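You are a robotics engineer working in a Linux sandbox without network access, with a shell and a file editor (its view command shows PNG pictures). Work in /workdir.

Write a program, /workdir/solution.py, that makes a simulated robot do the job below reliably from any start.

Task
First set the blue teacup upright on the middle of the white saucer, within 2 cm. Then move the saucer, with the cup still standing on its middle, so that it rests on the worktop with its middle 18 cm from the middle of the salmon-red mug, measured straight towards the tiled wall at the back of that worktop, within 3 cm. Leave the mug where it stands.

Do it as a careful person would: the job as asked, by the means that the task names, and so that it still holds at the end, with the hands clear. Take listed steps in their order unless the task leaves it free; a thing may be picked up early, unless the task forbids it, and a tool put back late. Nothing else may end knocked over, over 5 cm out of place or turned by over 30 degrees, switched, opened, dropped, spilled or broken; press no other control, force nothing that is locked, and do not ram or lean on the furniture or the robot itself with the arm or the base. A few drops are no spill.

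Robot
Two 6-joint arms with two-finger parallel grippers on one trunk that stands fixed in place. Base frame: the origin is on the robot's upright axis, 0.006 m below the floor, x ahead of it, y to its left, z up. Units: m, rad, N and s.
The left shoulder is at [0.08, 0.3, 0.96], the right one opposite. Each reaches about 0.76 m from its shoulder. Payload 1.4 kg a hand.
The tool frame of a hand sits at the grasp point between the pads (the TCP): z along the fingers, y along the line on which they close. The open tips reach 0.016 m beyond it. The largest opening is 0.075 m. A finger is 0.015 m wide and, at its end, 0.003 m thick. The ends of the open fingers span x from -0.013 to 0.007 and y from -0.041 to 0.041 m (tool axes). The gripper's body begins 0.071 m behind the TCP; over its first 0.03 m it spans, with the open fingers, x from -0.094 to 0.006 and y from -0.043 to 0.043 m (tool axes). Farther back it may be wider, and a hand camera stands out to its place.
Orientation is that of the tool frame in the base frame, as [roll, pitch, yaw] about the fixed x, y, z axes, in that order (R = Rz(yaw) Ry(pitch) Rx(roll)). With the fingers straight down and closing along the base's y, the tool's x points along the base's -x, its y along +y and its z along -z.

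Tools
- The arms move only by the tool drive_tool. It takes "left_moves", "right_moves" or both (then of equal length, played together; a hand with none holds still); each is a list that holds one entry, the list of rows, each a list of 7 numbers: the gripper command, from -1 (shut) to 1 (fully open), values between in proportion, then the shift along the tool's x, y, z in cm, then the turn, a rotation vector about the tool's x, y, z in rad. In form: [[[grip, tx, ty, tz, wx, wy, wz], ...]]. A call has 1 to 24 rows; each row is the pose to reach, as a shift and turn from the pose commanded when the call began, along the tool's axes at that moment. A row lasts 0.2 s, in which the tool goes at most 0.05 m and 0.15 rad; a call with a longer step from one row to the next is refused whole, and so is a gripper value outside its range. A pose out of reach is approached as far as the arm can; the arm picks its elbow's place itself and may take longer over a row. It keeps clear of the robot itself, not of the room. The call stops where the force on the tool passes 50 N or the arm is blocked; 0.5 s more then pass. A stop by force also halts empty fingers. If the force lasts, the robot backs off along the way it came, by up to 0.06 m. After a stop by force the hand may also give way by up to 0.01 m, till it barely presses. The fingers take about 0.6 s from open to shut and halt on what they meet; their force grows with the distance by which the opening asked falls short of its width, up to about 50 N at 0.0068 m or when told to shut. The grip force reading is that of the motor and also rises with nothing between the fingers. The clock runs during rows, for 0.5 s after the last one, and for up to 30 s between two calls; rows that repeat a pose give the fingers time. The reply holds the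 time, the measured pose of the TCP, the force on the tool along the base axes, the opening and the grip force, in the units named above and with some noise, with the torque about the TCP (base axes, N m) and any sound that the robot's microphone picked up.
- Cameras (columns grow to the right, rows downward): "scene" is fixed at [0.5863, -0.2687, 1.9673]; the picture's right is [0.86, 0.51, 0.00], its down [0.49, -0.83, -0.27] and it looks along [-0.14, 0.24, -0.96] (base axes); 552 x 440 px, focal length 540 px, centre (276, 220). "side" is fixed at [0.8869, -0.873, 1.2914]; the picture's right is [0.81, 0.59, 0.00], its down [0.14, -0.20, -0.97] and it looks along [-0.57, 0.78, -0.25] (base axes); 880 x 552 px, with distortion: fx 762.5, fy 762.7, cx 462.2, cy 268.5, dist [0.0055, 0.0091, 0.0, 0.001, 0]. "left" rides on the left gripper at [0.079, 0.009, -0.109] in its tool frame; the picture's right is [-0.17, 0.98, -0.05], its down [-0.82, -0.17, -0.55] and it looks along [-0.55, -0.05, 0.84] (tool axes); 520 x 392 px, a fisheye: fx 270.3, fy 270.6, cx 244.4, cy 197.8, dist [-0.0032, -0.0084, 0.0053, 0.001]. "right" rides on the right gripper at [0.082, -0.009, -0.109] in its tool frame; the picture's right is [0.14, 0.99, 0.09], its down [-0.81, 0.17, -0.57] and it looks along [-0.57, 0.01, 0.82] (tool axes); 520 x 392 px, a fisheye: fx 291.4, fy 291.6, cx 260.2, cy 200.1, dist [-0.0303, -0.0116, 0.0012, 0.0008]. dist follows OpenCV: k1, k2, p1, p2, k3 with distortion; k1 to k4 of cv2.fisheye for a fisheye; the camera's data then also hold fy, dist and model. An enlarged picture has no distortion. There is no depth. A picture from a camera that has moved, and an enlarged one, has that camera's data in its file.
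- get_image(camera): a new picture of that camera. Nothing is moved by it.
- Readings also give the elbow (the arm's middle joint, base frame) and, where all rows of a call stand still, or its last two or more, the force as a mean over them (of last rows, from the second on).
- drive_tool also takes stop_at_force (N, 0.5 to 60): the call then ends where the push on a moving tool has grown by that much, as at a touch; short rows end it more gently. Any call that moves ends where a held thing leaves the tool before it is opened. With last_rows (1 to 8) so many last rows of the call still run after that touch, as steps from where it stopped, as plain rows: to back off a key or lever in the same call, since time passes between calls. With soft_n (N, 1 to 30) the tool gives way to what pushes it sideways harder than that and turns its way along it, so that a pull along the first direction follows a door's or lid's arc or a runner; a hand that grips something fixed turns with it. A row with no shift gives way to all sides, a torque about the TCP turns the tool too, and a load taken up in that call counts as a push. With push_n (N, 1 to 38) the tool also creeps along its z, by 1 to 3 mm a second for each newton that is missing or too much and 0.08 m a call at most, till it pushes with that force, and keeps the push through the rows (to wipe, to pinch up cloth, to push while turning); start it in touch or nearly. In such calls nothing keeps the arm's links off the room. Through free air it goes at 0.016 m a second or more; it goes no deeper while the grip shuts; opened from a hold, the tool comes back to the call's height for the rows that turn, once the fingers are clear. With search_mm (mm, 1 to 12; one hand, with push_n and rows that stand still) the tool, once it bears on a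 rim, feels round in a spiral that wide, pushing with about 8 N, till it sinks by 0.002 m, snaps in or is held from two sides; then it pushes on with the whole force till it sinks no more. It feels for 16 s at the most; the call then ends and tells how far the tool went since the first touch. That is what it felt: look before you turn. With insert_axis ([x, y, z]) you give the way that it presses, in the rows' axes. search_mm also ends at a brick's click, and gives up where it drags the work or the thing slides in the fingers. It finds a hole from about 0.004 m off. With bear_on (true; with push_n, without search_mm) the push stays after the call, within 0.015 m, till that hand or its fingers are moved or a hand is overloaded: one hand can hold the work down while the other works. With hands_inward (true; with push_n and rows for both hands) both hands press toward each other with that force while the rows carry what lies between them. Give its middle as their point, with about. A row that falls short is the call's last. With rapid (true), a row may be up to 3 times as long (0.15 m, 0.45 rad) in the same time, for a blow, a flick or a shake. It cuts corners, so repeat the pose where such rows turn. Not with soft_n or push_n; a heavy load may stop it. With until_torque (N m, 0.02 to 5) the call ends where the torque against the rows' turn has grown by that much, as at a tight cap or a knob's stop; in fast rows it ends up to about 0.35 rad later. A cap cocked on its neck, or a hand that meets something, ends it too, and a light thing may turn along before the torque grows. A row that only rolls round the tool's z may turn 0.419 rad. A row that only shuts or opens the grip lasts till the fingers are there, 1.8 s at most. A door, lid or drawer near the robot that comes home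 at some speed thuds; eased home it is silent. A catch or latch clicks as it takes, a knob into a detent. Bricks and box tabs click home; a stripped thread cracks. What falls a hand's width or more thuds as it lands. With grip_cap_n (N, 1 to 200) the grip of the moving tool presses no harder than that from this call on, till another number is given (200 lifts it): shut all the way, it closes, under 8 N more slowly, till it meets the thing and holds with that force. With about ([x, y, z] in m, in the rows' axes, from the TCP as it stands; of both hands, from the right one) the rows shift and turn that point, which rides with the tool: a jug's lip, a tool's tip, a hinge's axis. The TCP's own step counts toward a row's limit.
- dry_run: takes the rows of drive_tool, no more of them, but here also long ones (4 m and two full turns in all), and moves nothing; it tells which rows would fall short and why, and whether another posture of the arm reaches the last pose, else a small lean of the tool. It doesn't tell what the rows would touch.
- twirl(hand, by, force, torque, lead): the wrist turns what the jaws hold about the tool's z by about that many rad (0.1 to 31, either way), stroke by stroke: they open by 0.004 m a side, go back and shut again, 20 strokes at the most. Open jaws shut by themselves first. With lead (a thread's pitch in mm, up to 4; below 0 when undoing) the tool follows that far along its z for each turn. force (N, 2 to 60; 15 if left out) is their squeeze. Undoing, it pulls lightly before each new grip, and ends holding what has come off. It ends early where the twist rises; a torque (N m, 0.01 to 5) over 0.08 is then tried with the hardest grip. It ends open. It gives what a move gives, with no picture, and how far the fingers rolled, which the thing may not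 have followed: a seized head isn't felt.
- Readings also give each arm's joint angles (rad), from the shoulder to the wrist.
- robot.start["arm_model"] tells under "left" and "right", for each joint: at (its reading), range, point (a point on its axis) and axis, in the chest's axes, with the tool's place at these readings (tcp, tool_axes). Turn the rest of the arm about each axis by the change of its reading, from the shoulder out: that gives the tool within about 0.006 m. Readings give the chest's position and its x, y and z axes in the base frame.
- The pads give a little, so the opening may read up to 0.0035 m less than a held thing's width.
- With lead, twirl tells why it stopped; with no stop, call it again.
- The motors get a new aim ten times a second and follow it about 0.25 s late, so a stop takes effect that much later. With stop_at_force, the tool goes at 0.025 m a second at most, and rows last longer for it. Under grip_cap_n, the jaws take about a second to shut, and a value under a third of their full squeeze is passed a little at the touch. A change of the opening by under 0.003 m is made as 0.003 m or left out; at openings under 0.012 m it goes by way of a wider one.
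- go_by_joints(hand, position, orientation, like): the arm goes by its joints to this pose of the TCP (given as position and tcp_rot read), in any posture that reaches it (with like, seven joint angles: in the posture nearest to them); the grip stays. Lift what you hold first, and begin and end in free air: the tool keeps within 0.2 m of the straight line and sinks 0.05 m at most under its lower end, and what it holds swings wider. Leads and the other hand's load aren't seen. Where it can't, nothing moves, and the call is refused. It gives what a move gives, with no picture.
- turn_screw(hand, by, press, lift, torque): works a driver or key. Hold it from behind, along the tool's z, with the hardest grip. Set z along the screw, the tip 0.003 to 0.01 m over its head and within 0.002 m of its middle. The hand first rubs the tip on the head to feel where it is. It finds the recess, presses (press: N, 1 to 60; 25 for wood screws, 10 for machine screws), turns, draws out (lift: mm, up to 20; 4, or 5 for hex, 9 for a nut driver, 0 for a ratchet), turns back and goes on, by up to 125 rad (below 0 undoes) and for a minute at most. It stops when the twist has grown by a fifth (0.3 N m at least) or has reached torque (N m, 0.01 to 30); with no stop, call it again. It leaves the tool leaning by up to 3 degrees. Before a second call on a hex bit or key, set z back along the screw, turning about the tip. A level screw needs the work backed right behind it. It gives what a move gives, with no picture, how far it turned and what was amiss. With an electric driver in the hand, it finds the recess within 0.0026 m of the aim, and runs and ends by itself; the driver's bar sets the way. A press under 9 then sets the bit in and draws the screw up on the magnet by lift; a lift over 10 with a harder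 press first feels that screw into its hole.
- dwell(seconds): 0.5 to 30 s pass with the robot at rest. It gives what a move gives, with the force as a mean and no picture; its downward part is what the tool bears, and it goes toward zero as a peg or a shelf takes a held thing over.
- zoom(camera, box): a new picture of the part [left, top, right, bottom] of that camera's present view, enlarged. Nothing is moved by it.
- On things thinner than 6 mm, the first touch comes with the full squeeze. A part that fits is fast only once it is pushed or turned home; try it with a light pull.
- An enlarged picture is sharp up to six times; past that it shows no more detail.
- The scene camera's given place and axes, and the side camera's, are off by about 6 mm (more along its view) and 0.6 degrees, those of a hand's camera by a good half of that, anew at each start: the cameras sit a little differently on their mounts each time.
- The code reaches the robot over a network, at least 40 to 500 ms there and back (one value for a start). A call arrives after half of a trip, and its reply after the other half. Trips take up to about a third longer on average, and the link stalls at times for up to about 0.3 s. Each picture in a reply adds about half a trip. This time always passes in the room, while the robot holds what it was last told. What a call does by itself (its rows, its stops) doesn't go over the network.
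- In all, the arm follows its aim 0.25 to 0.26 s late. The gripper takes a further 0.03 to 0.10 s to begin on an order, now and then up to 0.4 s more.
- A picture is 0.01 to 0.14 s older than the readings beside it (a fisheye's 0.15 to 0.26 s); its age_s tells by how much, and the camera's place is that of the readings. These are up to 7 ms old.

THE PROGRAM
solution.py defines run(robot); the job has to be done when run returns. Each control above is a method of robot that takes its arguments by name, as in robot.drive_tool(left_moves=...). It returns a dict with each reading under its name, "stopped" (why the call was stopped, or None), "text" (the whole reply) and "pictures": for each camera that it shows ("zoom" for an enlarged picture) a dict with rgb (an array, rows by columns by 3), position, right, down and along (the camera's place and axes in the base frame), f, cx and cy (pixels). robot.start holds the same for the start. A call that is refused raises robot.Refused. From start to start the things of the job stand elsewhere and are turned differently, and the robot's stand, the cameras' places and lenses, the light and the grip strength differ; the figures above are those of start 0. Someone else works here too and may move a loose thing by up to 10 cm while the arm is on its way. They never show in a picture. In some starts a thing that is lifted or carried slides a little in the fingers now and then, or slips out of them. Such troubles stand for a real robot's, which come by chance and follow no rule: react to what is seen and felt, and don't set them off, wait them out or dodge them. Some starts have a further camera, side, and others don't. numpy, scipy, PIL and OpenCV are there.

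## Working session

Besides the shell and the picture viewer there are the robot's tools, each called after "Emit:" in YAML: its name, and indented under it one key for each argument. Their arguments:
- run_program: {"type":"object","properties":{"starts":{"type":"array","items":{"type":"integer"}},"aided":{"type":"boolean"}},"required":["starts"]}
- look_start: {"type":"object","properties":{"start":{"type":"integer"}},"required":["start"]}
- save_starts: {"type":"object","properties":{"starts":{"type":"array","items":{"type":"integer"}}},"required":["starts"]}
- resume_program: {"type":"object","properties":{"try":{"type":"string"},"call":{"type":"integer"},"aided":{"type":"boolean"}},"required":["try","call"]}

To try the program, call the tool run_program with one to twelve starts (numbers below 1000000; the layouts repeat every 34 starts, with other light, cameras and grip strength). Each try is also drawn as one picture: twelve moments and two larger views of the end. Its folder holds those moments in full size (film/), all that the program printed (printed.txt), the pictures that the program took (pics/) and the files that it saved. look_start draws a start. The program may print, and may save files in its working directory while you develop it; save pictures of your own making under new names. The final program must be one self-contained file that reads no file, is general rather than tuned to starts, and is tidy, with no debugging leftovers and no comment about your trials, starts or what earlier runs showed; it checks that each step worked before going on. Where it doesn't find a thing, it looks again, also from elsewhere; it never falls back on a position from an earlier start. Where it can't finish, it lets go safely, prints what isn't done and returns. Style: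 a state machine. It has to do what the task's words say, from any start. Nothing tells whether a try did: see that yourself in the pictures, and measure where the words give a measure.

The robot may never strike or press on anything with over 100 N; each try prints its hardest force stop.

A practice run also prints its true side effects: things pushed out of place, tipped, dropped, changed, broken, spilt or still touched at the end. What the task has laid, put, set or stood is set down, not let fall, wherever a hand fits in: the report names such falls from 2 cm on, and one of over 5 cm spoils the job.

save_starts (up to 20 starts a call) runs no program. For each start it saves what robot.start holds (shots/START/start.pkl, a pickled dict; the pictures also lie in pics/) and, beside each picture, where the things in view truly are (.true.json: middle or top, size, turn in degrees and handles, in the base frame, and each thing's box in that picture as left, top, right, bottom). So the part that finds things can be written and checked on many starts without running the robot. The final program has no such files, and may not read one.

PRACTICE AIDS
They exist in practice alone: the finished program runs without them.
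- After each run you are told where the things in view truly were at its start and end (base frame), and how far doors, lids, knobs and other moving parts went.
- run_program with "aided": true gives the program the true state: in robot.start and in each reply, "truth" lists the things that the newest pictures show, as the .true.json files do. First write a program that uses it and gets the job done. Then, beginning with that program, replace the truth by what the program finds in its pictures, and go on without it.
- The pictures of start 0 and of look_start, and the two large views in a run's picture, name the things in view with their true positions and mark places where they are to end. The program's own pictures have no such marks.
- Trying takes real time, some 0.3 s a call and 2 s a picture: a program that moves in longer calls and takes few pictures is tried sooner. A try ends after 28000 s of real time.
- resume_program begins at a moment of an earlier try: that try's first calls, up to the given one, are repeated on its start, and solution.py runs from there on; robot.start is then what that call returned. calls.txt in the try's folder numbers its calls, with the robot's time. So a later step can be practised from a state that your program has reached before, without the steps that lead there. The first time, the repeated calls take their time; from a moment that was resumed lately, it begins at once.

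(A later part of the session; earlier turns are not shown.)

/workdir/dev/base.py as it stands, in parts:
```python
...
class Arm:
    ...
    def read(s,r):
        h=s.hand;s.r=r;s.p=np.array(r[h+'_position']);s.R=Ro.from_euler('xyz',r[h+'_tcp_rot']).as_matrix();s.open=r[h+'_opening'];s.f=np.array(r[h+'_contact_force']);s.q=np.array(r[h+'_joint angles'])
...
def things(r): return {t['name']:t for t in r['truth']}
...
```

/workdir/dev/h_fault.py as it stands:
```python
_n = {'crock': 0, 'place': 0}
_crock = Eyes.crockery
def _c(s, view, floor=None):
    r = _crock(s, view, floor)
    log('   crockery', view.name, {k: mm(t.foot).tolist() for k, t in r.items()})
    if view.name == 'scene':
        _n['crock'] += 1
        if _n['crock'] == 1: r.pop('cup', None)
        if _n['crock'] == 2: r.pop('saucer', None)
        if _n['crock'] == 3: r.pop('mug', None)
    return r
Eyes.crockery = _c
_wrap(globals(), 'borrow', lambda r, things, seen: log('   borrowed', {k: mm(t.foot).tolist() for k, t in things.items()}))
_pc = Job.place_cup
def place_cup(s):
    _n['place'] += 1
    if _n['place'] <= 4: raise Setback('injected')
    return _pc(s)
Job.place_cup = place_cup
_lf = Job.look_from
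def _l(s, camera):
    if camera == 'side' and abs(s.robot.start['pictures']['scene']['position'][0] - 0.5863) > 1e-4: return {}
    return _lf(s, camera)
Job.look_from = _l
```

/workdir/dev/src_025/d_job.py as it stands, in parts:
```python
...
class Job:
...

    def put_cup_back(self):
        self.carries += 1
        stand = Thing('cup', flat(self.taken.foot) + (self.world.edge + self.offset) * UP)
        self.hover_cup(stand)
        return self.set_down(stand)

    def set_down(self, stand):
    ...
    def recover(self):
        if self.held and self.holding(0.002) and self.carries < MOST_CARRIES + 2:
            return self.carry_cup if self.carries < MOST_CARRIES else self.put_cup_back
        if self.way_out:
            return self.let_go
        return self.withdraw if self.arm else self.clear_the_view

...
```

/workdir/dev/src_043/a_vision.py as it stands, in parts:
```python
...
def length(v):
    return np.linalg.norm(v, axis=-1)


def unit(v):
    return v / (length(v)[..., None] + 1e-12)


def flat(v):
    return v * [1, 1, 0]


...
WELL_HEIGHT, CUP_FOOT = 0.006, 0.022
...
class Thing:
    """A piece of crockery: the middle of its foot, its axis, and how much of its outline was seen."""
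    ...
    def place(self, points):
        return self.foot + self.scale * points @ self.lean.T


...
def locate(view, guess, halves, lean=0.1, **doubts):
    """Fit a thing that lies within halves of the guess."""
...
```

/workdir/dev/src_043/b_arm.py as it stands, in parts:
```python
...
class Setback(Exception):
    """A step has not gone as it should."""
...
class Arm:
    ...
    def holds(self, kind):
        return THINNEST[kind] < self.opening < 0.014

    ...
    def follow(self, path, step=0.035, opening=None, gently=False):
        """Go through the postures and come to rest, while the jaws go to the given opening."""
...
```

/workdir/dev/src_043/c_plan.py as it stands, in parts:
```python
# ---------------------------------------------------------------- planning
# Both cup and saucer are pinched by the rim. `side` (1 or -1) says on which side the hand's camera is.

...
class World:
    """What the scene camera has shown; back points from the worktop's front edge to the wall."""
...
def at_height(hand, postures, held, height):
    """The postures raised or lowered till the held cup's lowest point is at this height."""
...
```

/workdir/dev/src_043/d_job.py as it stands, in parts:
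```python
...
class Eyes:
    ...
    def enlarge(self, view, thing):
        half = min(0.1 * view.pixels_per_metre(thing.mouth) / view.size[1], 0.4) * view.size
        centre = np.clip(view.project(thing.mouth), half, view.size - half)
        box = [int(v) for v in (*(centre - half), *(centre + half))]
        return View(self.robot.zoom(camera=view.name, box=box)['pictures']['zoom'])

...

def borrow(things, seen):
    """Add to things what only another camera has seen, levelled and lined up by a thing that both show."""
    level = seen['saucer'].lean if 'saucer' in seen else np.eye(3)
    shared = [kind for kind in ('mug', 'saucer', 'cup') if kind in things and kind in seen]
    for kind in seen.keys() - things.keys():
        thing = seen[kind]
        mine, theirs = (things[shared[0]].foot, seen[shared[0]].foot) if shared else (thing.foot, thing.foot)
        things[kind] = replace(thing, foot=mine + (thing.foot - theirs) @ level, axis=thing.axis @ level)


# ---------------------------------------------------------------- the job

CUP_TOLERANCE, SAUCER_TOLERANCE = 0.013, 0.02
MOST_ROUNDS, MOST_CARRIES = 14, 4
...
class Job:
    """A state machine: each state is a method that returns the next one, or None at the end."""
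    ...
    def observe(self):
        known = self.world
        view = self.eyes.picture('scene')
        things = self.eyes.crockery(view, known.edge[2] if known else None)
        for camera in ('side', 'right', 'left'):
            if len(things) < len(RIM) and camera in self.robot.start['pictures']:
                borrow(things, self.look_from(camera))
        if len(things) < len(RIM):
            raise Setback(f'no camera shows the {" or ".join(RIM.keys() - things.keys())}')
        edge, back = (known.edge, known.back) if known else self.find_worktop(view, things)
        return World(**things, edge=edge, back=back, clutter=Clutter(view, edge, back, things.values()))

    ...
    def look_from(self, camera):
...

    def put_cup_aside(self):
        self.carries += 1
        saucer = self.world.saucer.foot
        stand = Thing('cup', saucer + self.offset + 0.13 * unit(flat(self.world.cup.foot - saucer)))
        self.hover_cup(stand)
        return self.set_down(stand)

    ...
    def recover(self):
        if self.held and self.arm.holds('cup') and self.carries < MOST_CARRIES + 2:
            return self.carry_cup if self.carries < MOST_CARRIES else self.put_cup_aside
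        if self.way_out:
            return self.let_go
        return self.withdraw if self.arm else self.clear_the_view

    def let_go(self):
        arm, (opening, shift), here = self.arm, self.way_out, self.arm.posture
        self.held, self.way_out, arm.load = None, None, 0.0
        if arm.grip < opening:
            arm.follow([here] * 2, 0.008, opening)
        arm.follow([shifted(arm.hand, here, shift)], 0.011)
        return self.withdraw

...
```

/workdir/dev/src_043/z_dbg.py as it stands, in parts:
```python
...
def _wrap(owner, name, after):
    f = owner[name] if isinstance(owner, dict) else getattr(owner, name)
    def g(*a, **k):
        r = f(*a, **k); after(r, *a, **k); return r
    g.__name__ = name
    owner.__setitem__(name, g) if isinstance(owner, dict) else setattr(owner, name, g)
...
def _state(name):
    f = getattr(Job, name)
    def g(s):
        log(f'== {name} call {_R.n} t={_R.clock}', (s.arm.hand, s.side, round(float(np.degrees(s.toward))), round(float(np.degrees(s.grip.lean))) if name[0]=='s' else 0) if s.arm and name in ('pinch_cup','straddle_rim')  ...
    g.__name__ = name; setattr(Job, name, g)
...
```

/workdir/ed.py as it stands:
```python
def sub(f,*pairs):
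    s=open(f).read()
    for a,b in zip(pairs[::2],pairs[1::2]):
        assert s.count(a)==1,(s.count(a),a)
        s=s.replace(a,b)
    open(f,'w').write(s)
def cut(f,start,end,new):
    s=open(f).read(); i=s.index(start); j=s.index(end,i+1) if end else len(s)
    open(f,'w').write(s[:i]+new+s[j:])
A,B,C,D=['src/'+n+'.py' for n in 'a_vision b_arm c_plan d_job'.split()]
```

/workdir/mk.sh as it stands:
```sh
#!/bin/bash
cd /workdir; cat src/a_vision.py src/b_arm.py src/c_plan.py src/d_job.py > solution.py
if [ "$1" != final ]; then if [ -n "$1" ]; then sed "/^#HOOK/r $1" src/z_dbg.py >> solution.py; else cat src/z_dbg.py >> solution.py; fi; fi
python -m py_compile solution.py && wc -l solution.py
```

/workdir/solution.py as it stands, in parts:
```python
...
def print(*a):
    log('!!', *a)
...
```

View /workdir/v/a.png

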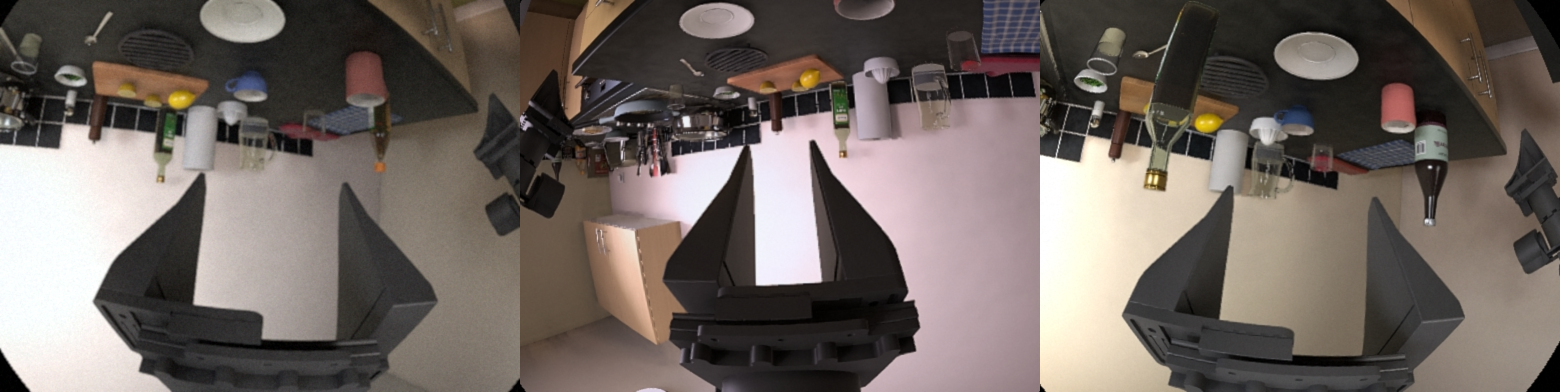

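```bash
cd /workdir && python - <<'E'
from ed import *
cut(D,"\n\ndef borrow(things, seen):","\n\n# ---------------------------------------------------------------- the job",'''
    def borrow(self, things, seen):
        """Add to things what only another camera has found, lined up by a thing that both show at the same place.

        What that camera has not seen clearly counts only if the scene camera shows part of its outline too.
        """
        shared = [kind for kind in things if kind in seen and length(things[kind].foot - seen[kind].foot) < 0.07]
        if not shared:
            return
        mine, theirs = things[shared[0]].foot, seen[shared[0]].foot
        level = seen['saucer'].lean if 'saucer' in seen else np.eye(3)
        for kind in seen.keys() - things.keys():
            thing = replace(seen[kind], foot=mine + (seen[kind].foot - theirs) @ level, axis=seen[kind].axis @ level)
            if thing.match > 0.7 or locate(self.enlarge(self.scene, thing), thing, (0.02, 0.02, 0)).match > 0.45:
                things[kind] = thing
''')
sub(D,"                borrow(things, self.look_from(camera))","                self.eyes.borrow(things, self.look_from(camera))",
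"""        return World(**things,""","""        for thing in things.values():
            if (thing.foot - edge) @ back < 0 or abs(thing.foot[2] - edge[2]) > 0.07:
                raise Setback(f'the {thing.kind} is not seen on the worktop')
        return World(**things,""",
"""    def put_cup_aside(self):
        self.carries += 1
        saucer = self.world.saucer.foot
        stand = Thing('cup', saucer + self.offset + 0.13 * unit(flat(self.world.cup.foot - saucer)))
""","""    def put_cup_back(self):
        \"\"\"Stand the cup down on the way by which it came, and no farther back than where it was taken.\"\"\"
        self.carries += 1
        way = flat(self.world.cup.mouth - self.world.saucer.foot)
        stand = Thing('cup', self.world.saucer.foot + self.offset + min(length(way), 0.15) * unit(way))
""","self.put_cup_aside","self.put_cup_back")
sub('src/z_dbg.py','put_cup_aside','put_cup_back')
sub('dev/h_fault.py',"_wrap(globals(), 'borrow', lambda r, things, seen:","_wrap(Eyes, 'borrow', lambda r, s, things, seen:")
E
./mk.sh dev/h_fault.py; sed -n '/def crockery/,/the job/p' src/d_job.py
```

```text
1285 solution.py
    def crockery(self, view, floor=None):
        """The saucer, cup and mug that this view shows, by kind; floor is their height if that is known."""
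        centre, halves = WORK_AREA
        level = Thing('saucer', centre if floor is None else flat(centre) + floor * UP)
        sway = 0.1 if view.name in SHOULDER else 1e-4
        saucers = [Thing('saucer', rise * UP) for rise in ((-0.02, 0, 0.02, 0.04) if floor is None else [0])]
        saucer = self.find(view, saucers, grid(level.foot, halves, 0.004),
                           rise=0.05 if floor is None else 1e-4, lean=sway)
        level = saucer or level
        feet = level.place(grid(flat(centre - level.foot), halves, 0.004))
        cup = self.find_cup(view, saucer, level.axis, feet)
        if cup:
            view.ignore(cup)
        mugs = [Thing('mug', 0 * UP, level.axis, scale) for scale in (0.94, 1.0, 1.06)]
        mug = self.find(view, mugs, feet, rise=1e-4, lean=1e-4, growth=0.05)
        return {thing.kind: thing for thing in (saucer, cup, mug) if thing}

    def borrow(self, things, seen):
        """Add to things what only another camera has found, lined up by a thing that both show at the same place.

        What that camera has not seen clearly counts only if the scene camera shows part of its outline too.
        """
        shared = [kind for kind in things if kind in seen and length(things[kind].foot - seen[kind].foot) < 0.07]
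        if not shared:
            return
        mine, theirs = things[shared[0]].foot, seen[shared[0]].foot
        level = seen['saucer'].lean if 'saucer' in seen else np.eye(3)
        for kind in seen.keys() - things.keys():
            thing = replace(seen[kind], foot=mine + (seen[kind].foot - theirs) @ level, axis=seen[kind].axis @ level)
            if thing.match > 0.7 or locate(self.enlarge(self.scene, thing), thing, (0.02, 0.02, 0)).match > 0.45:
                things[kind] = thing


# ---------------------------------------------------------------- the job
```

Emit:
run_program:
  starts: [3,0,8,14]
  aided: true

```text
start 3: the program ran to its end; ended at 241 s after 149 calls; force stops 0; side effects: none; picture: runs/045_start3/film.png
truly, at the start (base frame, m): teacup middle [0.744, 0.012, 0.942], turned -71.0 degrees; saucer middle [0.507, -0.114, 0.921], turned 55.0 degrees; deep worktop top [0.912, 0.044, 0.912], turned -91.0 degrees; mug middle [0.494, 0.202, 0.963], turned 89.0 degrees; top drawer unit drawer middle [0.586, -0.28, 0.78], slid to 0.0 (shut 0.0, open 0.475); condiment bottle middle [0.592, 0.364, 1.028], turned 104.0 degrees; second drawer unit drawer middle [0.586, -0.28, 0.637], slid to 0.0 (shut 0.0, open 0.475); teaspoon middle [0.664, -0.375, 0.919], turned -23.0 degrees; lid middle [0.592, 0.364, 1.139], turned 104.0 degrees; right crockery cupboard door middle [0.4, 0.193, 0.512], turned to 0.0 degrees (shut 0.0, open 108.0); trivet middle [0.709, -0.238, 0.92], turned -85.0 degrees; left crockery cupboard door middle [0.408, 0.522, 0.512], turned to 0.0 degrees (shut 0.0, open 108.0)
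truly, at the end (base frame, m): teacup middle [0.675, 0.174, 0.949], turned -42.0 degrees; saucer middle [0.667, 0.184, 0.921], turned 94.0 degrees; deep worktop top [0.912, 0.044, 0.912], turned -91.0 degrees; mug middle [0.489, 0.204, 0.963], turned 88.0 degrees; condiment bottle middle [0.592, 0.364, 1.028], turned 104.0 degrees; lid middle [0.592, 0.364, 1.139], turned 104.0 degrees; top drawer unit drawer middle [0.586, -0.28, 0.78], slid to 0.0 (shut 0.0, open 0.475)
truly, parts that move: top drawer unit drawer slides from 0 (shut) to 475 (open) mm: 0 at the start, 0 to 0 on the way, 0 at the end; second drawer unit drawer slides from 0 (shut) to 475 (open) mm: 0 at the start, 0 to 0 on the way, 0 at the end; right crockery cupboard door turns from 0 (shut) to 108 (open) degrees: 0 at the start, 0 to 0 on the way, 0 at the end; left crockery cupboard door turns from 0 (shut) to 108 (open) degrees: 0 at the start, 0 to 0 on the way, 0 at the end

start 0: the program ran to its end; ended at 169 s after 112 calls; force stops 0; side effects: none; picture: runs/045_start0/film.png
truly, at the start (base frame, m): teacup middle [0.66, -0.175, 0.946], turned -86.0 degrees; saucer middle [0.477, -0.122, 0.925], turned -28.0 degrees; deep worktop top [0.881, -0.154, 0.916], turned -97.0 degrees; lid middle [0.403, -0.345, 1.01], turned -160.0 degrees; spice jar middle [0.403, -0.345, 0.965], turned -160.0 degrees; squash bottle middle [0.545, 0.195, 1.029], turned -151.0 degrees; squash bottle cap middle [0.545, 0.195, 1.139], turned -151.0 degrees; mug middle [0.473, 0.029, 0.961], turned 83.0 degrees; teaspoon middle [0.571, -0.545, 0.923], turned 34.0 degrees; top drawer unit drawer middle [0.526, -0.446, 0.784], slid to 0.0 (shut 0.0, open 0.475); trivet middle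 [0.61, -0.384, 0.924], turned -37.0 degrees
truly, at the end (base frame, m): teacup middle [0.665, -0.016, 0.953], turned -24.0 degrees; saucer middle [0.655, -0.011, 0.925], turned 0.0 degrees; deep worktop top [0.881, -0.154, 0.916], turned -97.0 degrees; lid middle [0.403, -0.345, 1.01], turned -160.0 degrees; spice jar middle [0.403, -0.345, 0.965], turned -160.0 degrees; squash bottle middle [0.545, 0.195, 1.029], turned -151.0 degrees; squash bottle cap middle [0.545, 0.195, 1.139], turned -151.0 degrees; mug middle [0.473, 0.029, 0.961], turned 83.0 degrees; trivet middle [0.61, -0.384, 0.924], turned -37.0 degrees; top drawer unit drawer middle [0.526, -0.446, 0.784], slid to 0.0 (shut 0.0, open 0.475); teaspoon middle [0.571, -0.545, 0.923], turned 34.0 degrees
truly, parts that move: top drawer unit drawer slides from 0 (shut) to 475 (open) mm: 0 at the start, 0 to 0 on the way, 0 at the end; second drawer unit drawer slides from 0 (shut) to 475 (open) mm: 0 at the start, 0 to 0 on the way, 0 at the end

start 8: the program ran to its end; ended at 220 s after 137 calls; force stops 0; side effects: none; picture: runs/045_start8/film.png
truly, at the start (base frame, m): teacup middle [0.686, 0.004, 0.938], turned -89.0 degrees; saucer middle [0.511, -0.061, 0.917], turned -16.0 degrees; deep worktop top [0.902, -0.02, 0.907], turned -90.0 degrees; mug middle [0.489, 0.219, 0.956], turned 90.0 degrees; box grater middle [0.535, 0.416, 1.025], turned -94.0 degrees; top drawer unit drawer middle [0.583, -0.352, 0.776], slid to 0.0 (shut 0.0, open 0.475); second drawer unit drawer middle [0.583, -0.352, 0.632], slid to 0.0 (shut 0.0, open 0.475); left crockery cupboard door middle [0.386, 0.445, 0.508], turned to 0.0 degrees (shut 0.0, open 108.0); trivet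 middle [0.718, -0.234, 0.916], turned -94.0 degrees; right crockery cupboard door middle [0.386, 0.116, 0.508], turned to 0.0 degrees (shut 0.0, open 108.0); juice glass middle [0.675, -0.545, 0.948], turned -70.0 degrees
truly, at the end (base frame, m): teacup middle [0.678, 0.197, 0.944], turned -58.0 degrees; saucer middle [0.663, 0.201, 0.917], turned -16.0 degrees; deep worktop top [0.902, -0.02, 0.907], turned -90.0 degrees; mug middle [0.489, 0.219, 0.956], turned 90.0 degrees; box grater middle [0.535, 0.416, 1.025], turned -94.0 degrees; top drawer unit drawer middle [0.583, -0.352, 0.776], slid to 0.0 (shut 0.0, open 0.475)
truly, parts that move: top drawer unit drawer slides from 0 (shut) to 475 (open) mm: 0 at the start, 0 to 0 on the way, 0 at the end; second drawer unit drawer slides from 0 (shut) to 475 (open) mm: 0 at the start, 0 to 0 on the way, 0 at the end; left crockery cupboard door turns from 0 (shut) to 108 (open) degrees: 0 at the start, 0 to 0 on the way, 0 at the end; right crockery cupboard door turns from 0 (shut) to 108 (open) degrees: 0 at the start, 0 to 0 on the way, 0 at the end

start 14: the program ran to its end; ended at 236 s after 132 calls; force stops 0; side effects: none; picture: runs/045_start14/film.png
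truly, at the start (base frame, m): teacup middle [0.741, -0.053, 0.948], turned -100.0 degrees; saucer middle [0.494, -0.103, 0.927], turned 53.0 degrees; deep worktop top [0.895, -0.044, 0.917], turned -85.0 degrees; top drawer unit drawer middle [0.604, -0.4, 0.786], slid to 0.0 (shut 0.0, open 0.475); mug middle [0.441, 0.18, 0.965], turned 95.0 degrees; trivet middle [0.69, -0.36, 0.926], turned -32.0 degrees; second drawer unit drawer middle [0.604, -0.4, 0.642], slid to 0.0 (shut 0.0, open 0.475)
truly, at the end (base frame, m): teacup middle [0.632, 0.171, 0.954], turned -44.0 degrees; saucer middle [0.624, 0.177, 0.927], turned 83.0 degrees; deep worktop top [0.895, -0.044, 0.917], turned -85.0 degrees; mug middle [0.441, 0.18, 0.965], turned 95.0 degrees
truly, parts that move: top drawer unit drawer slides from 0 (shut) to 475 (open) mm: 0 at the start, 0 to 0 on the way, 0 at the end; second drawer unit drawer slides from 0 (shut) to 475 (open) mm: 0 at the start, 0 to 0 on the way, 0 at the end; right crockery cupboard door turns from 0 (shut) to 108 (open) degrees: 0 at the start, 0 to 0 on the way, 0 at the end
```

```bash
cd /workdir && for s in 3 0 8 14; do echo == $s; grep 'crockery [rls][ie][gfd]\|borrowed\|!!\|== pinch_cup\|== straddle' runs/045_start$s/log.txt | cut -c1-150; done; grep 'crockery scene' runs/045_start3/log.txt
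```

```text
== 3
   borrowed {'saucer': [511, -109, 918], 'mug': [496, 185, 918]}
   crockery right {'saucer': [508, -131, 901], 'cup': [731, -2, 894], 'mug': [729, -439, 906]}
   borrowed {'saucer': [511, -109, 918], 'mug': [496, 185, 918], 'cup': [734, 20, 918]}
== pinch_cup call 16 t=25.8 ('right', -1, 15, 0)
!! pinch_cup: the cup is not where it was
   borrowed {'cup': [812, 77, 918], 'mug': [496, 185, 918]}
   crockery right {'saucer': [508, -131, 901], 'cup': [800, 45, 891], 'mug': [728, -439, 906]}
   borrowed {'cup': [812, 77, 918], 'mug': [496, 185, 918], 'saucer': [520, -99, 918]}
== pinch_cup call 33 t=51.9 ('left', 1, -5, 0)
!! place_cup: injected
!! place_cup: injected
!! place_cup: injected
!! place_cup: injected
   borrowed {'saucer': [511, -109, 918], 'cup': [652, -25, 918]}
   crockery right {'saucer': [508, -131, 901], 'cup': [643, -53, 897], 'mug': [729, -440, 906]}
   borrowed {'saucer': [511, -109, 918], 'cup': [652, -25, 918]}
   crockery left {'saucer': [513, -90, 900], 'cup': [649, -1, 901], 'mug': [743, -271, 893]}
   borrowed {'saucer': [511, -109, 918], 'cup': [652, -25, 918]}
!! survey: no camera shows the mug
== pinch_cup call 94 t=145.7 ('right', -1, 20, 0)
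== straddle_rim call 125 t=196.6 ('right', 1, 20, 67)
!! Done: the cup stands on the saucer, and the saucer behind the mug.
!! END cup [-2 -1] t0 saucer [-1  7] t=239.6
== 0
   crockery side {'saucer': [484, -130, 925], 'cup': [664, -175, 925], 'mug': [478, 0, 925]}
   borrowed {'saucer': [488, -119, 912], 'mug': [478, 14, 912], 'cup': [668, -163, 911]}
== pinch_cup call 14 t=16.3 ('right', -1, 5, 0)
!! place_cup: injected
!! place_cup: injected
!! place_cup: injected
!! place_cup: injected
   crockery side {'saucer': [485, -132, 926], 'cup': [622, -165, 926], 'mug': [479, -2, 926]}
   borrowed {'cup': [625, -146, 912], 'mug': [478, 13, 912], 'saucer': [488, -114, 913]}
== pinch_cup call 58 t=83.7 ('right', -1, 5, 0)
   crockery side {'saucer': [481, -125, 923], 'cup': [481, -128, 929], 'mug': [475, 7, 923]}
   borrowed {'saucer': [488, -119, 912], 'cup': [486, -119, 918], 'mug': [482, 14, 912]}
== straddle_rim call 89 t=130.0 ('right', -1, 20, 67)
!! Done: the cup stands on the saucer, and the saucer behind the mug.
!! END cup [-2  0] t0 saucer [6 0] t=167.4
== 8
   borrowed {'saucer': [513, -61, 909], 'mug': [491, 197, 909]}
   crockery right {'saucer': [511, -67, 904], 'cup': [673, 20, 901], 'mug': [747, -450, 939]}
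   borrowed {'saucer': [513, -61, 909], 'mug': [491, 197, 909], 'cup': [675, 26, 910]}
== pinch_cup call 16 t=25.9 ('right', -1, 5, 0)
!! place_cup: injected
!! place_cup: injected
!! place_cup: injected
!! place_cup: injected
   borrowed {'cup': [669, 10, 924], 'mug': [491, 197, 909]}
   crockery right {'saucer': [512, -67, 904], 'cup': [655, 15, 916], 'mug': [747, -450, 939]}
   borrowed {'cup': [669, 10, 924], 'mug': [491, 197, 909], 'saucer': [526, -70, 909]}
== pinch_cup call 68 t=109.5 ('right', 1, 10, 0)
   borrowed {'saucer': [513, -61, 909], 'cup': [521, -55, 916]}
   crockery right {'cup': [468, -88, 939]}
   borrowed {'saucer': [513, -61, 909], 'cup': [521, -55, 916]}
   crockery left {'saucer': [509, -61, 911], 'cup': [514, -53, 918], 'mug': [477, 197, 897]}
   borrowed {'saucer': [513, -61, 909], 'cup': [521, -55, 916], 'mug': [480, 197, 909]}
== straddle_rim call 115 t=181.9 ('right', 1, 60, 67)
!! Done: the cup stands on the saucer, and the saucer behind the mug.
!! END cup [8 7] t0 saucer [-6  2] t=218.5
== 14
   borrowed {'saucer': [502, -105, 907], 'mug': [450, 159, 907]}
   crockery right {'saucer': [515, -86, 944], 'cup': [751, -24, 962], 'mug': [458, 177, 942]}
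   borrowed {'saucer': [502, -105, 907], 'mug': [450, 159, 907], 'cup': [739, -43, 907]}
== pinch_cup call 15 t=24.8 ('right', -1, 10, 0)
!! pinch_cup: the cup has been moved
   borrowed {'cup': [777, -113, 907], 'mug': [450, 159, 907]}
   crockery right {'saucer': [514, -86, 944], 'cup': [780, -91, 963], 'mug': [458, 177, 942]}
   borrowed {'cup': [777, -113, 907], 'mug': [450, 159, 907], 'saucer': [512, -107, 907]}
== pinch_cup call 30 t=50.6 ('right', -1, 5, 0)
!! place_cup: injected
!! place_cup: injected
!! place_cup: injected
!! place_cup: injected
   borrowed {'saucer': [502, -105, 907], 'cup': [654, -108, 907]}
   crockery right {'saucer': [515, -86, 944], 'cup': [658, -89, 956], 'mug': [777, -480, 958]}
   borrowed {'saucer': [502, -105, 907], 'cup': [654, -108, 907]}
   crockery left {'saucer': [487, -98, 910], 'cup': [634, -95, 904], 'mug': [428, 164, 908]}
   borrowed {'saucer': [502, -105, 907], 'cup': [654, -108, 907], 'mug': [443, 157, 907]}
== pinch_cup call 79 t=139.7 ('right', 1, 35, 0)
== straddle_rim call 106 t=186.7 ('right', 1, 30, 67)
!! Done: the cup stands on the saucer, and the saucer behind the mug.
!! END cup [-1  3] t0 saucer [2 0] t=234.2
   crockery scene {'saucer': [511, -109, 918], 'cup': [741, 28, 918], 'mug': [496, 185, 918]}
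   crockery scene {'saucer': [511, -109, 918], 'cup': [812, 77, 918], 'mug': [496, 185, 918]}
   crockery scene {'saucer': [511, -109, 918], 'cup': [652, -25, 918], 'mug': [491, 187, 918]}
   crockery scene {'saucer': [511, -109, 918], 'cup': [652, -25, 918], 'mug': [491, 187, 918]}
   crockery scene {'saucer': [511, -109, 918], 'cup': [509, -109, 924], 'mug': [491, 187, 918]}
   crockery scene {'saucer': [670, 187, 918], 'cup': [667, 185, 924], 'mug': [491, 187, 918]}
```

View /workdir/runs/045_start3/film.png

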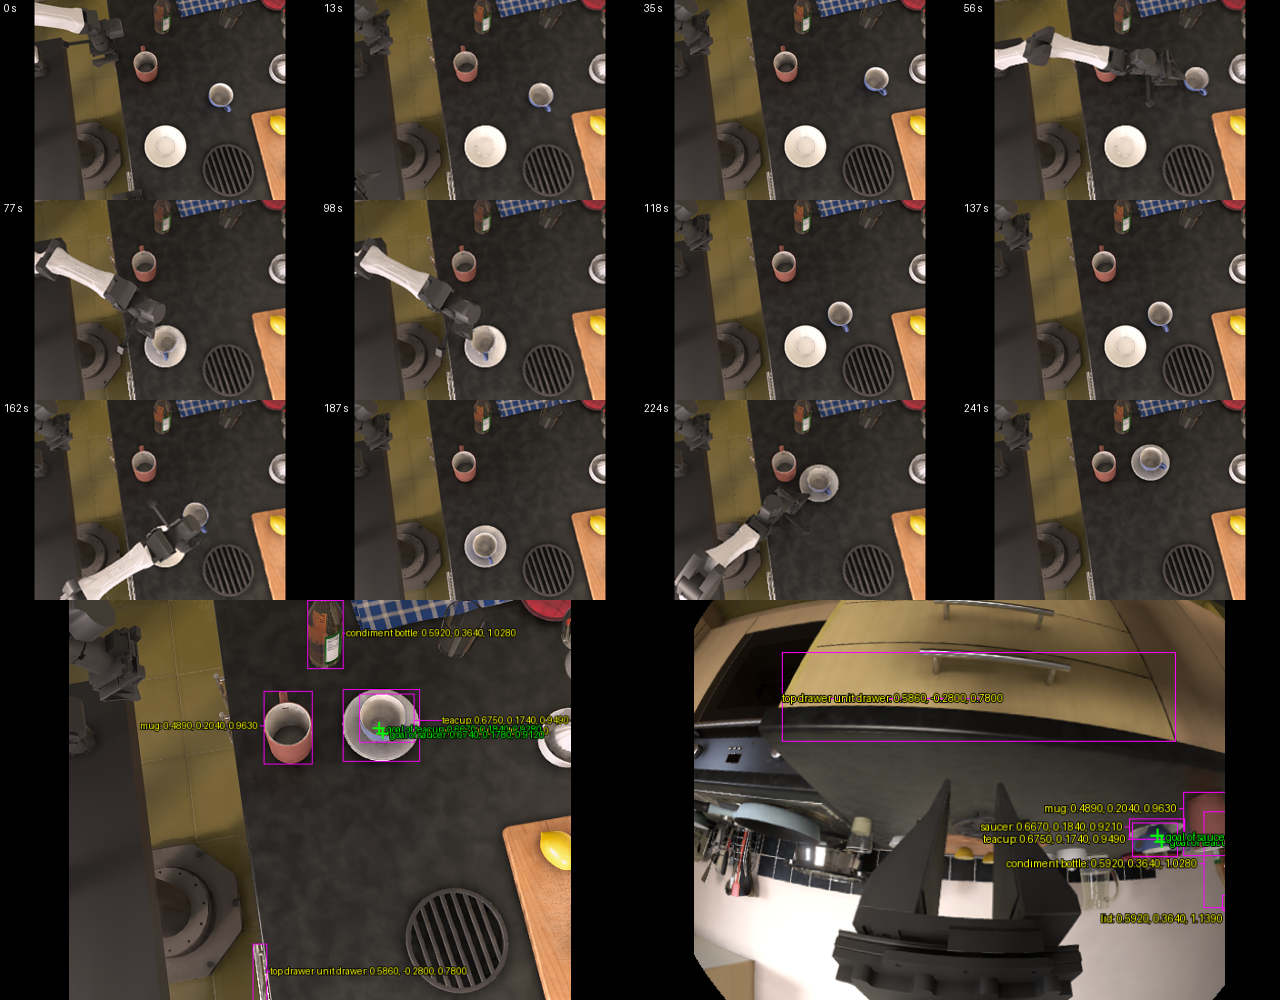

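```bash
cd /workdir && sed -n '/== put_cup_back/,/== reach_for_cup/p' runs/045_start8/log.txt | grep -v search | head -24 | cut -c1-170; sed -n '/== pinch_cup call 16/,/injected/p' runs/045_start8/log.txt | cut -c1-170; echo; sed -n '/== pinch_cup call 33/,/injected/p' runs/045_start3/log.txt | cut -c1-170
```

```text
== put_cup_back call 36 t=59.2 
  37 go [482 -88 996] err[-1  1  0] b13 e0.50 L1.5 o0.0032 T[522 -63 968]y-50t4 S[511 -61 917]y-16t0
  38 fit cup [516 -59 933] ax[-2. -2.] s1.000 m0.73
  39 go [597 -24 988] err[ 3 -1  7] b40 e0.72 L1.5 o0.0028 T[648  -3 984]y-60t33 S[511 -61 917]y-16t0
  40 go [594 -25 981] err[ 0 -1  0] b39 e0.73 L0.8 o0.0028 T[646  -3 976]y-60t32 S[511 -61 917]y-16t0
  41 go [594 -24 952] err[0 0 2] b37 e0.73 L0.8 o0.0028 T[645  -2 944]y-60t29 S[511 -61 917]y-16t0
  42 go [596 -23 951] err[2 1 4] b37 e0.74 L0.0 o0.0028 T[647  -1 944]y-60t30 S[511 -61 917]y-16t0
  43 go [613 -15 961] err[ 0 -2  0] b36 e0.39 L0.0 o0.0188 T[662  -2 939]y-66t34 S[511 -61 917]y-16t0
== let_go call 43 t=74.0 
  44 go [614 -15 960] err[ 1  0 -1] b36 e0.38 L0.0 o0.0468 T[660  -6 938]y-66t42 S[511 -61 917]y-16t0
  45 go [ 598  -22 1000] err[ 1 -1 -2] b36 e0.32 L0.0 o0.0468 T[660  -6 938]y-66t42 S[511 -61 917]y-16t0
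== withdraw call 45 t=77.7 
  46 go [ 227 -178 1059] err[0 0 2] b30 e1.82 L0.0 o0.0468 T[660  -6 938]y-66t42 S[511 -61 917]y-16t0
== survey call 47 t=83.1 
  49 fit saucer [513 -61 909] ax[-0. -0.] s1.000 m1.00
  49 fit saucer [513 -61 909] ax[-0. -0.] s1.000 m1.00
  49 fit cup [541 -28 915] ax[-0.  0.] s1.000 m0.12
  50 fit cup [652 -45 909] ax[-0. -0.] s1.000 m0.13
  50 fit cup [653 -45 909] ax[-0. -0.] s1.000 m0.14
  51 fit cup [669  11 931] ax[-12. -39.] s1.007 m0.93
  51 fit cup [669  12 931] ax[-12. -39.] s1.008 m0.92
  52 fit cup [644 -88 934] ax[11. 65.] s1.018 m0.72
  52 fit cup [644 -88 936] ax[11. 65.] s1.025 m0.71
  53 fit cup [669  10 924] ax[-12. -39.] s1.013 m0.94
== pinch_cup call 16 t=25.9 ('right', -1, 5, 0)
  17 fit cup [679  20 904] ax[-0.  4.] s1.000 m0.86
  18 go [618  25 979] err[-1 -1 -4] b42 e0.38 L0.0 o0.048 T[686  17 938]y-89t0 S[511 -61 917]y-16t0
  19 fit cup [681  21 902] ax[1. 4.] s1.000 m0.76
  20 go [621  27 976] err[ 0  0 -4] b44 e0.44 L0.0 o0.051 T[686  17 938]y-89t0 S[511 -61 917]y-16t0
  21 go [638  26 950] err[1 0 2] b45 e0.42 L0.0 o0.051 T[686  17 938]y-89t0 S[511 -61 917]y-16t0
  22 shut7 [635  26 942] o0.005 T[687  24 946]y-79t37 S[511 -61 917]y-16t0
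  23 shut15 [635  26 942] o0.005 T[687  24 946]y-79t37 S[511 -61 917]y-16t0
  24 shut30 [635  26 942] o0.0048 T[687  24 946]y-79t37 S[511 -61 917]y-16t0
== carry_cup call 24 t=39.6 
  25 go [633  25 967] err[2 2 0] b46 e0.51 L1.5 o0.0048 T[685  23 972]y-79t39 S[511 -61 917]y-16t0
  26 fit cup [704  32 944] ax[-39.  -6.] s1.000 m0.63
  27 go [ 486  -89 1000] err[-1 -1  4] b12 e0.41 L1.5 o0.004 T[524 -63 973]y-46t4 S[511 -61 917]y-16t0
!! place_cup: injected

== pinch_cup call 33 t=51.9 ('left', 1, -5, 0)
  34 fit cup [806  76 907] ax[ 2. -1.] s1.000 m0.71
  35 go [742  76 976] err[-2  1  0] b65 e0.66 L0.0 o0.051 T[811  73 942]y-71t0 S[ 507 -114  921]y55t0
  36 fit cup [810  76 906] ax[ 1. -1.] s1.000 m0.70
  37 go [746  74 972] err[-2 -1 -1] b66 e0.64 L0.0 o0.051 T[811  73 942]y-71t0 S[ 507 -114  921]y55t0
  38 go [769  72 956] err[ 0 -2 10] b66 e0.36 L0.0 o0.051 T[811  73 942]y-71t0 S[ 507 -114  921]y55t0
  39 go [769  71 957] err[ 0 -2 10] b67 e0.37 L-0.6 o0.051 T[811  73 942]y-71t0 S[ 507 -114  921]y55t0
     TEXT ['the left forearm leant on something, up to 6 N']
  40 shut7 [766  71 949] o0.0072 T[819  73 951]y-75t34 S[ 507 -114  921]y55t0
     TEXT ['the left forearm leant on something, up to 9 N']
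  41 shut15 [764  72 945] o0.004 T[815  73 963]y-80t52 S[ 507 -114  921]y55t0
     TEXT ['the left forearm leant on something, up to 9 N']
  42 shut30 [761  73 940] o0.004 T[813  73 956]y-80t51 S[ 507 -114  921]y55t0
== carry_cup call 42 t=65.2 
     TEXT ['the left forearm leant on something, up to 10 N']
  43 go [754  74 938] err[ -3   0 -15] b62 e0.47 L1.5 o0.004 T[806  75 951]y-80t51 S[ 507 -114  921]y55t0
  44 go [754  74 938] err[ -2   0 -15] b62 e0.47 L2.5 o0.004 T[806  75 951]y-80t51 S[ 507 -114  921]y55t0
  45 go [756  74 947] err[ 0 -1 -6] b63 e0.46 L3.4 o0.004 T[808  75 961]y-80t52 S[ 507 -114  921]y55t0
  46 go [757  74 956] err[ 0 -1  3] b64 e0.47 L3.7 o0.004 T[808  75 971]y-80t53 S[ 507 -114  921]y55t0
  47 fit cup [835  74 947] ax[-52.  -1.] s1.000 m0.68
  48 go [468 -78 993] err[-4  1 -6] b24 e0.52 L3.7 o0.004 T[ 510 -100  966]y-98t12 S[ 507 -114  921]y55t0
  49 go [ 474  -80 1008] err[ 3 -2  8] b27 e0.51 L4.6 o0.004 T[ 516 -105  984]y-98t15 S[ 507 -114  921]y55t0
!! place_cup: injected
```

```bash
cd /workdir && python - <<'E'
from ed import *
sub(D,"""        if self.held and self.arm.holds('cup') and self.carries < MOST_CARRIES + 2:
            return self.carry_cup if self.carries < MOST_CARRIES else self.put_cup_back
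""","""        if self.held and self.arm.holds('cup'):
            if self.carries < MOST_CARRIES:
                return self.carry_cup
            return self.put_cup_back if self.carries == MOST_CARRIES else self.lower_cup
""","""    def let_go(self):
""","""    def lower_cup(self):
        \"\"\"Rest a cup that cannot be taken anywhere on what lies under it.\"\"\"
        arm, held, self.held = self.arm, self.held, None
        arm.follow([at_height(arm.hand, arm.posture, held, self.world.edge[2] + self.offset[2] + WELL_HEIGHT)], 0.006)
        return self.let_go

    def let_go(self):
""")
sub(C,"Both cup and saucer are pinched by the rim.","Both cup and saucer are taken by the rim.")
E
cat > dev/h_fault2.py <<'E'
_n = {'place': 0}
_pc = Job.place_cup
def place_cup(s):
    _n['place'] += 1
    if _n['place'] <= 4: raise Setback('injected')
    return _pc(s)
Job.place_cup = place_cup
def put_cup_back(s):
    s.carries += 1
    raise Setback('injected')
Job.put_cup_back = put_cup_back
_state('lower_cup')
E
./mk.sh dev/h_fault2.py
```

```text
1281 solution.py
```

Emit:
run_program:
  starts: [0,30]
  aided: true

```text
start 0: the program ran to its end; ended at 105 s after 61 calls; force stops 0; side effects: none; picture: runs/046_start0/film.png
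truly, at the start (base frame, m): teacup middle [0.66, -0.175, 0.946], turned -86.0 degrees; saucer middle [0.477, -0.122, 0.925], turned -28.0 degrees; deep worktop top [0.881, -0.154, 0.916], turned -97.0 degrees; lid middle [0.403, -0.345, 1.01], turned -160.0 degrees; spice jar middle [0.403, -0.345, 0.965], turned -160.0 degrees; squash bottle middle [0.545, 0.195, 1.029], turned -151.0 degrees; squash bottle cap middle [0.545, 0.195, 1.139], turned -151.0 degrees; mug middle [0.473, 0.029, 0.961], turned 83.0 degrees; teaspoon middle [0.571, -0.545, 0.923], turned 34.0 degrees; top drawer unit drawer middle [0.526, -0.446, 0.784], slid to 0.0 (shut 0.0, open 0.475); trivet middle [0.61, -0.384, 0.924], turned -37.0 degrees
truly, at the end (base frame, m): teacup middle [0.655, -0.019, 0.953], turned -46.0 degrees; saucer middle [0.651, -0.008, 0.925], turned -9.0 degrees; deep worktop top [0.881, -0.154, 0.916], turned -97.0 degrees; lid middle [0.403, -0.345, 1.01], turned -160.0 degrees; spice jar middle [0.403, -0.345, 0.965], turned -160.0 degrees; squash bottle middle [0.545, 0.195, 1.029], turned -151.0 degrees; squash bottle cap middle [0.545, 0.195, 1.139], turned -151.0 degrees; mug middle [0.473, 0.029, 0.961], turned 83.0 degrees; trivet middle [0.61, -0.384, 0.924], turned -37.0 degrees; top drawer unit drawer middle [0.526, -0.446, 0.784], slid to 0.0 (shut 0.0, open 0.475); teaspoon middle [0.571, -0.545, 0.923], turned 34.0 degrees
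truly, parts that move: top drawer unit drawer slides from 0 (shut) to 475 (open) mm: 0 at the start, 0 to 0 on the way, 0 at the end; second drawer unit drawer slides from 0 (shut) to 475 (open) mm: 0 at the start, 0 to 0 on the way, 0 at the end

start 30: the program ran to its end; ended at 118 s after 68 calls; force stops 0; side effects: none; picture: runs/046_start30/film.png
truly, at the start (base frame, m): teacup middle [0.732, -0.069, 0.94], turned -95.0 degrees; saucer middle [0.579, -0.055, 0.919], turned -61.0 degrees; deep worktop top [0.87, -0.011, 0.909], turned -85.0 degrees; squash bottle middle [0.466, 0.371, 1.023], turned -69.0 degrees; squash bottle cap middle [0.466, 0.371, 1.132], turned -69.0 degrees; top drawer unit drawer middle [0.582, -0.37, 0.778], slid to 0.0 (shut 0.0, open 0.475); mug middle [0.454, 0.219, 0.957], turned 95.0 degrees; trivet middle [0.645, -0.29, 0.918], turned -69.0 degrees; second drawer unit drawer middle [0.582, -0.37, 0.634], slid to 0.0 (shut 0.0, open 0.475); teaspoon middle [0.662, -0.483, 0.916], turned 49.0 degrees
truly, at the end (base frame, m): teacup middle [0.65, 0.209, 0.946], turned -38.0 degrees; saucer middle [0.636, 0.218, 0.919], turned -13.0 degrees; deep worktop top [0.87, -0.011, 0.909], turned -85.0 degrees; squash bottle middle [0.466, 0.371, 1.023], turned -69.0 degrees; mug middle [0.454, 0.219, 0.957], turned 95.0 degrees; squash bottle cap middle [0.466, 0.371, 1.132], turned -69.0 degrees; trivet middle [0.645, -0.29, 0.918], turned -69.0 degrees; top drawer unit drawer middle [0.582, -0.37, 0.778], slid to 0.0 (shut 0.0, open 0.475)
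truly, parts that move: top drawer unit drawer slides from 0 (shut) to 475 (open) mm: 0 at the start, 0 to 0 on the way, 0 at the end; second drawer unit drawer slides from 0 (shut) to 475 (open) mm: 0 at the start, 0 to 0 on the way, 0 at the end
```

```bash
cd /workdir && for s in 0 30; do sed -n '/== lower_cup/,/== withdraw/p' runs/046_start$s/log.txt | cut -c1-150; grep '!!' runs/046_start$s/log.txt | tail -3; done; ./mk.sh final; cp -r src dev/src_047; awk 'length>120{print FILENAME": "FNR}' solution.py; python - <<'E'
import ast,re,collections
s=open('/workdir/solution.py').read(); t=ast.parse(s)
words=collections.Counter(re.findall(r'[A-Za-z_]\w*',s))
names=set()
for n in ast.walk(t):
    if isinstance(n,(ast.FunctionDef,ast.ClassDef)): names.add(n.name)
    if isinstance(n,ast.Name) and isinstance(n.ctx,ast.Store): names.add(n.id)
    if isinstance(n,ast.Attribute) and isinstance(n.ctx,ast.Store): names.add(n.attr)
    if isinstance(n,ast.arg): names.add(n.arg)
    if isinstance(n,ast.alias): names.add(n.asname or n.name)
print('used once:',[n for n in names if words[n]==1])
for f in ast.walk(t):
    if isinstance(f,ast.FunctionDef):
        st={n.id for n in ast.walk(f) if isinstance(n,ast.Name) and isinstance(n.ctx,ast.Store)}|{a.arg for a in f.args.args}
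        ld={n.id for n in ast.walk(f) if isinstance(n,ast.Name) and isinstance(n.ctx,ast.Load)}
        if st-ld-{'_'}: print(f.name,st-ld-{'_'})
print(re.findall(r'.*(?:open\(|truth|sleep|pickle|start [0-9]).*',s))
E
grep -n '#' solution.py | grep -v -- '-----' | cut -c1-150
```

```text
== lower_cup call 29 t=45.3 
  31 go [ 431 -137  989] err[-2  1  2] b7 e1.08 L2.7 o0.004 T[ 472 -124  953]y-66t1 S[ 477 -122  925]y-28t0
== let_go call 31 t=51.5 
  32 go [ 430 -137  989] err[-1  0  0] b7 e1.08 L0.0 o0.039 T[ 472 -123  953]y-65t0 S[ 477 -122  925]y-28t0
  33 go [ 420 -138 1031] err[-1 -1 -2] b7 e0.92 L0.0 o0.039 T[ 472 -123  953]y-65t0 S[ 477 -122  925]y-28t0
== withdraw call 33 t=55.2 
!! put_cup_back: injected
!! Done: the cup stands on the saucer, and the saucer behind the mug.
!! END cup [-5 -2] t0 saucer [2 3] t=103.2
== lower_cup call 33 t=51.7 
  35 go [ 549 -103  988] err[0 0 5] b16 e0.49 L3.0 o0.0051 T[577 -62 959]y-88t7 S[579 -55 919]y-61t0
== let_go call 35 t=57.8 
  36 go [ 548 -103  989] err[-1  0  1] b16 e0.49 L0.0 o0.0496 T[579 -59 946]y-87t0 S[579 -55 919]y-61t0
  37 go [ 532 -115 1025] err[ 0  0 -2] b16 e0.40 L0.0 o0.0496 T[579 -59 946]y-87t0 S[579 -55 919]y-61t0
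== withdraw call 37 t=61.3 
!! put_cup_back: injected
!! Done: the cup stands on the saucer, and the saucer behind the mug.
!! END cup [ 4 -1] t0 saucer [1 2] t=116.9
1212 solution.py
used once: []
find_worktop {'self'}
sight {'self'}
['        self.sway = np.zeros(2)  # how far the readings lean from the truth, along the arm and across the hand']
56:RIM = {'saucer': (0.0745, 0.0185), 'cup': (0.0415, 0.062), 'mug': (0.038, 0.095)}  # radius, height
60:HANDLE = {'cup': (0.05, 0.065, 0.05), 'mug': (0.06, 0.074, 0.06)}  # from radius, to radius, height
334:            for centre in np.linspace(2 * thing.foot - thing.mouth, thing.mouth, 7):  # with its mirror image
366:# A posture is (swing, shoulder, elbow, wrist pitch, wrist yaw, roll); a path is an array of postures.
374:FRICTION = np.array([0.003, 0.011, 0.006, 0.006, 0.005, 0.005])  # rad that a joint stays behind
375:STIFFNESS = np.array([80, 80, 80, 10, 10, 10])  # N m / rad
376:THINNEST = {'cup': 0.0012, 'saucer': 0.0002}  # the least that the opening reads with a rim in the jaws
535:# Both cup and saucer are taken by the rim. `side` (1 or -1) says on which side the hand's camera is.
537:HAND_BALLS = np.array([  # x, y, z and radius in the tool's axes: fingers, body, motor, camera
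544:SAUCER_LEANS = SAUCER_RIM_LEAN, *np.radians([40, 22])  # the rim is pinched flat or, where room is short, hooked
545:PAD_ROLL = np.radians(2)  # the shut pads tip a saucer toward the hand's camera
753:        effort = carrying + 30 * hooked * sideways ** 2  # a hooked saucer only follows along the fingers
780:        self.resting = self.hold = None  # the saucer as it was seen before the hold, and the posture for that hold
781:        self.sway = np.zeros(2)  # how far the readings lean from the truth, along the arm and across the hand
782:        self.level = UP @ self.pose(0 * UP, 0)[1]  # the saucer's axis in the tool's axes, as the pose has it
783:        self.seated = unit(self.level + [0 if self.hooked else PAD_ROLL, 0, 0])  # and as the shut pads set it
813:WORK_AREA = np.array([0.62, 0.0, 0.91]), (0.32, 0.55, 0)  # roughly where a kitchen worktop lies before the robot
815:LYING = np.radians([58, 28])  # the tilts at which the cup comes to rest on its wall and on its handle
816:STANDING = dict(rise=0.002, lean=0.01, growth=0.01)  # how far the guess at a standing cup may be wrong
825:        self.close = None  # the last enlargement
920:        self.arm = self.side = self.toward = None  # the arm that is out, and how it takes hold
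921:        self.offset = np.zeros(3)  # from where the scene camera shows a thing to where that arm's readings put it
922:        self.way_out = None  # the opening and the shift that get the fingers off it again
923:        self.held = None  # the cup in the fingers, in the tool's axes
924:        self.way = None  # the saucer's planned way
925:        self.grip, self.saucer_grips = None, {}  # the present hold on the saucer, and all that have been tried
```

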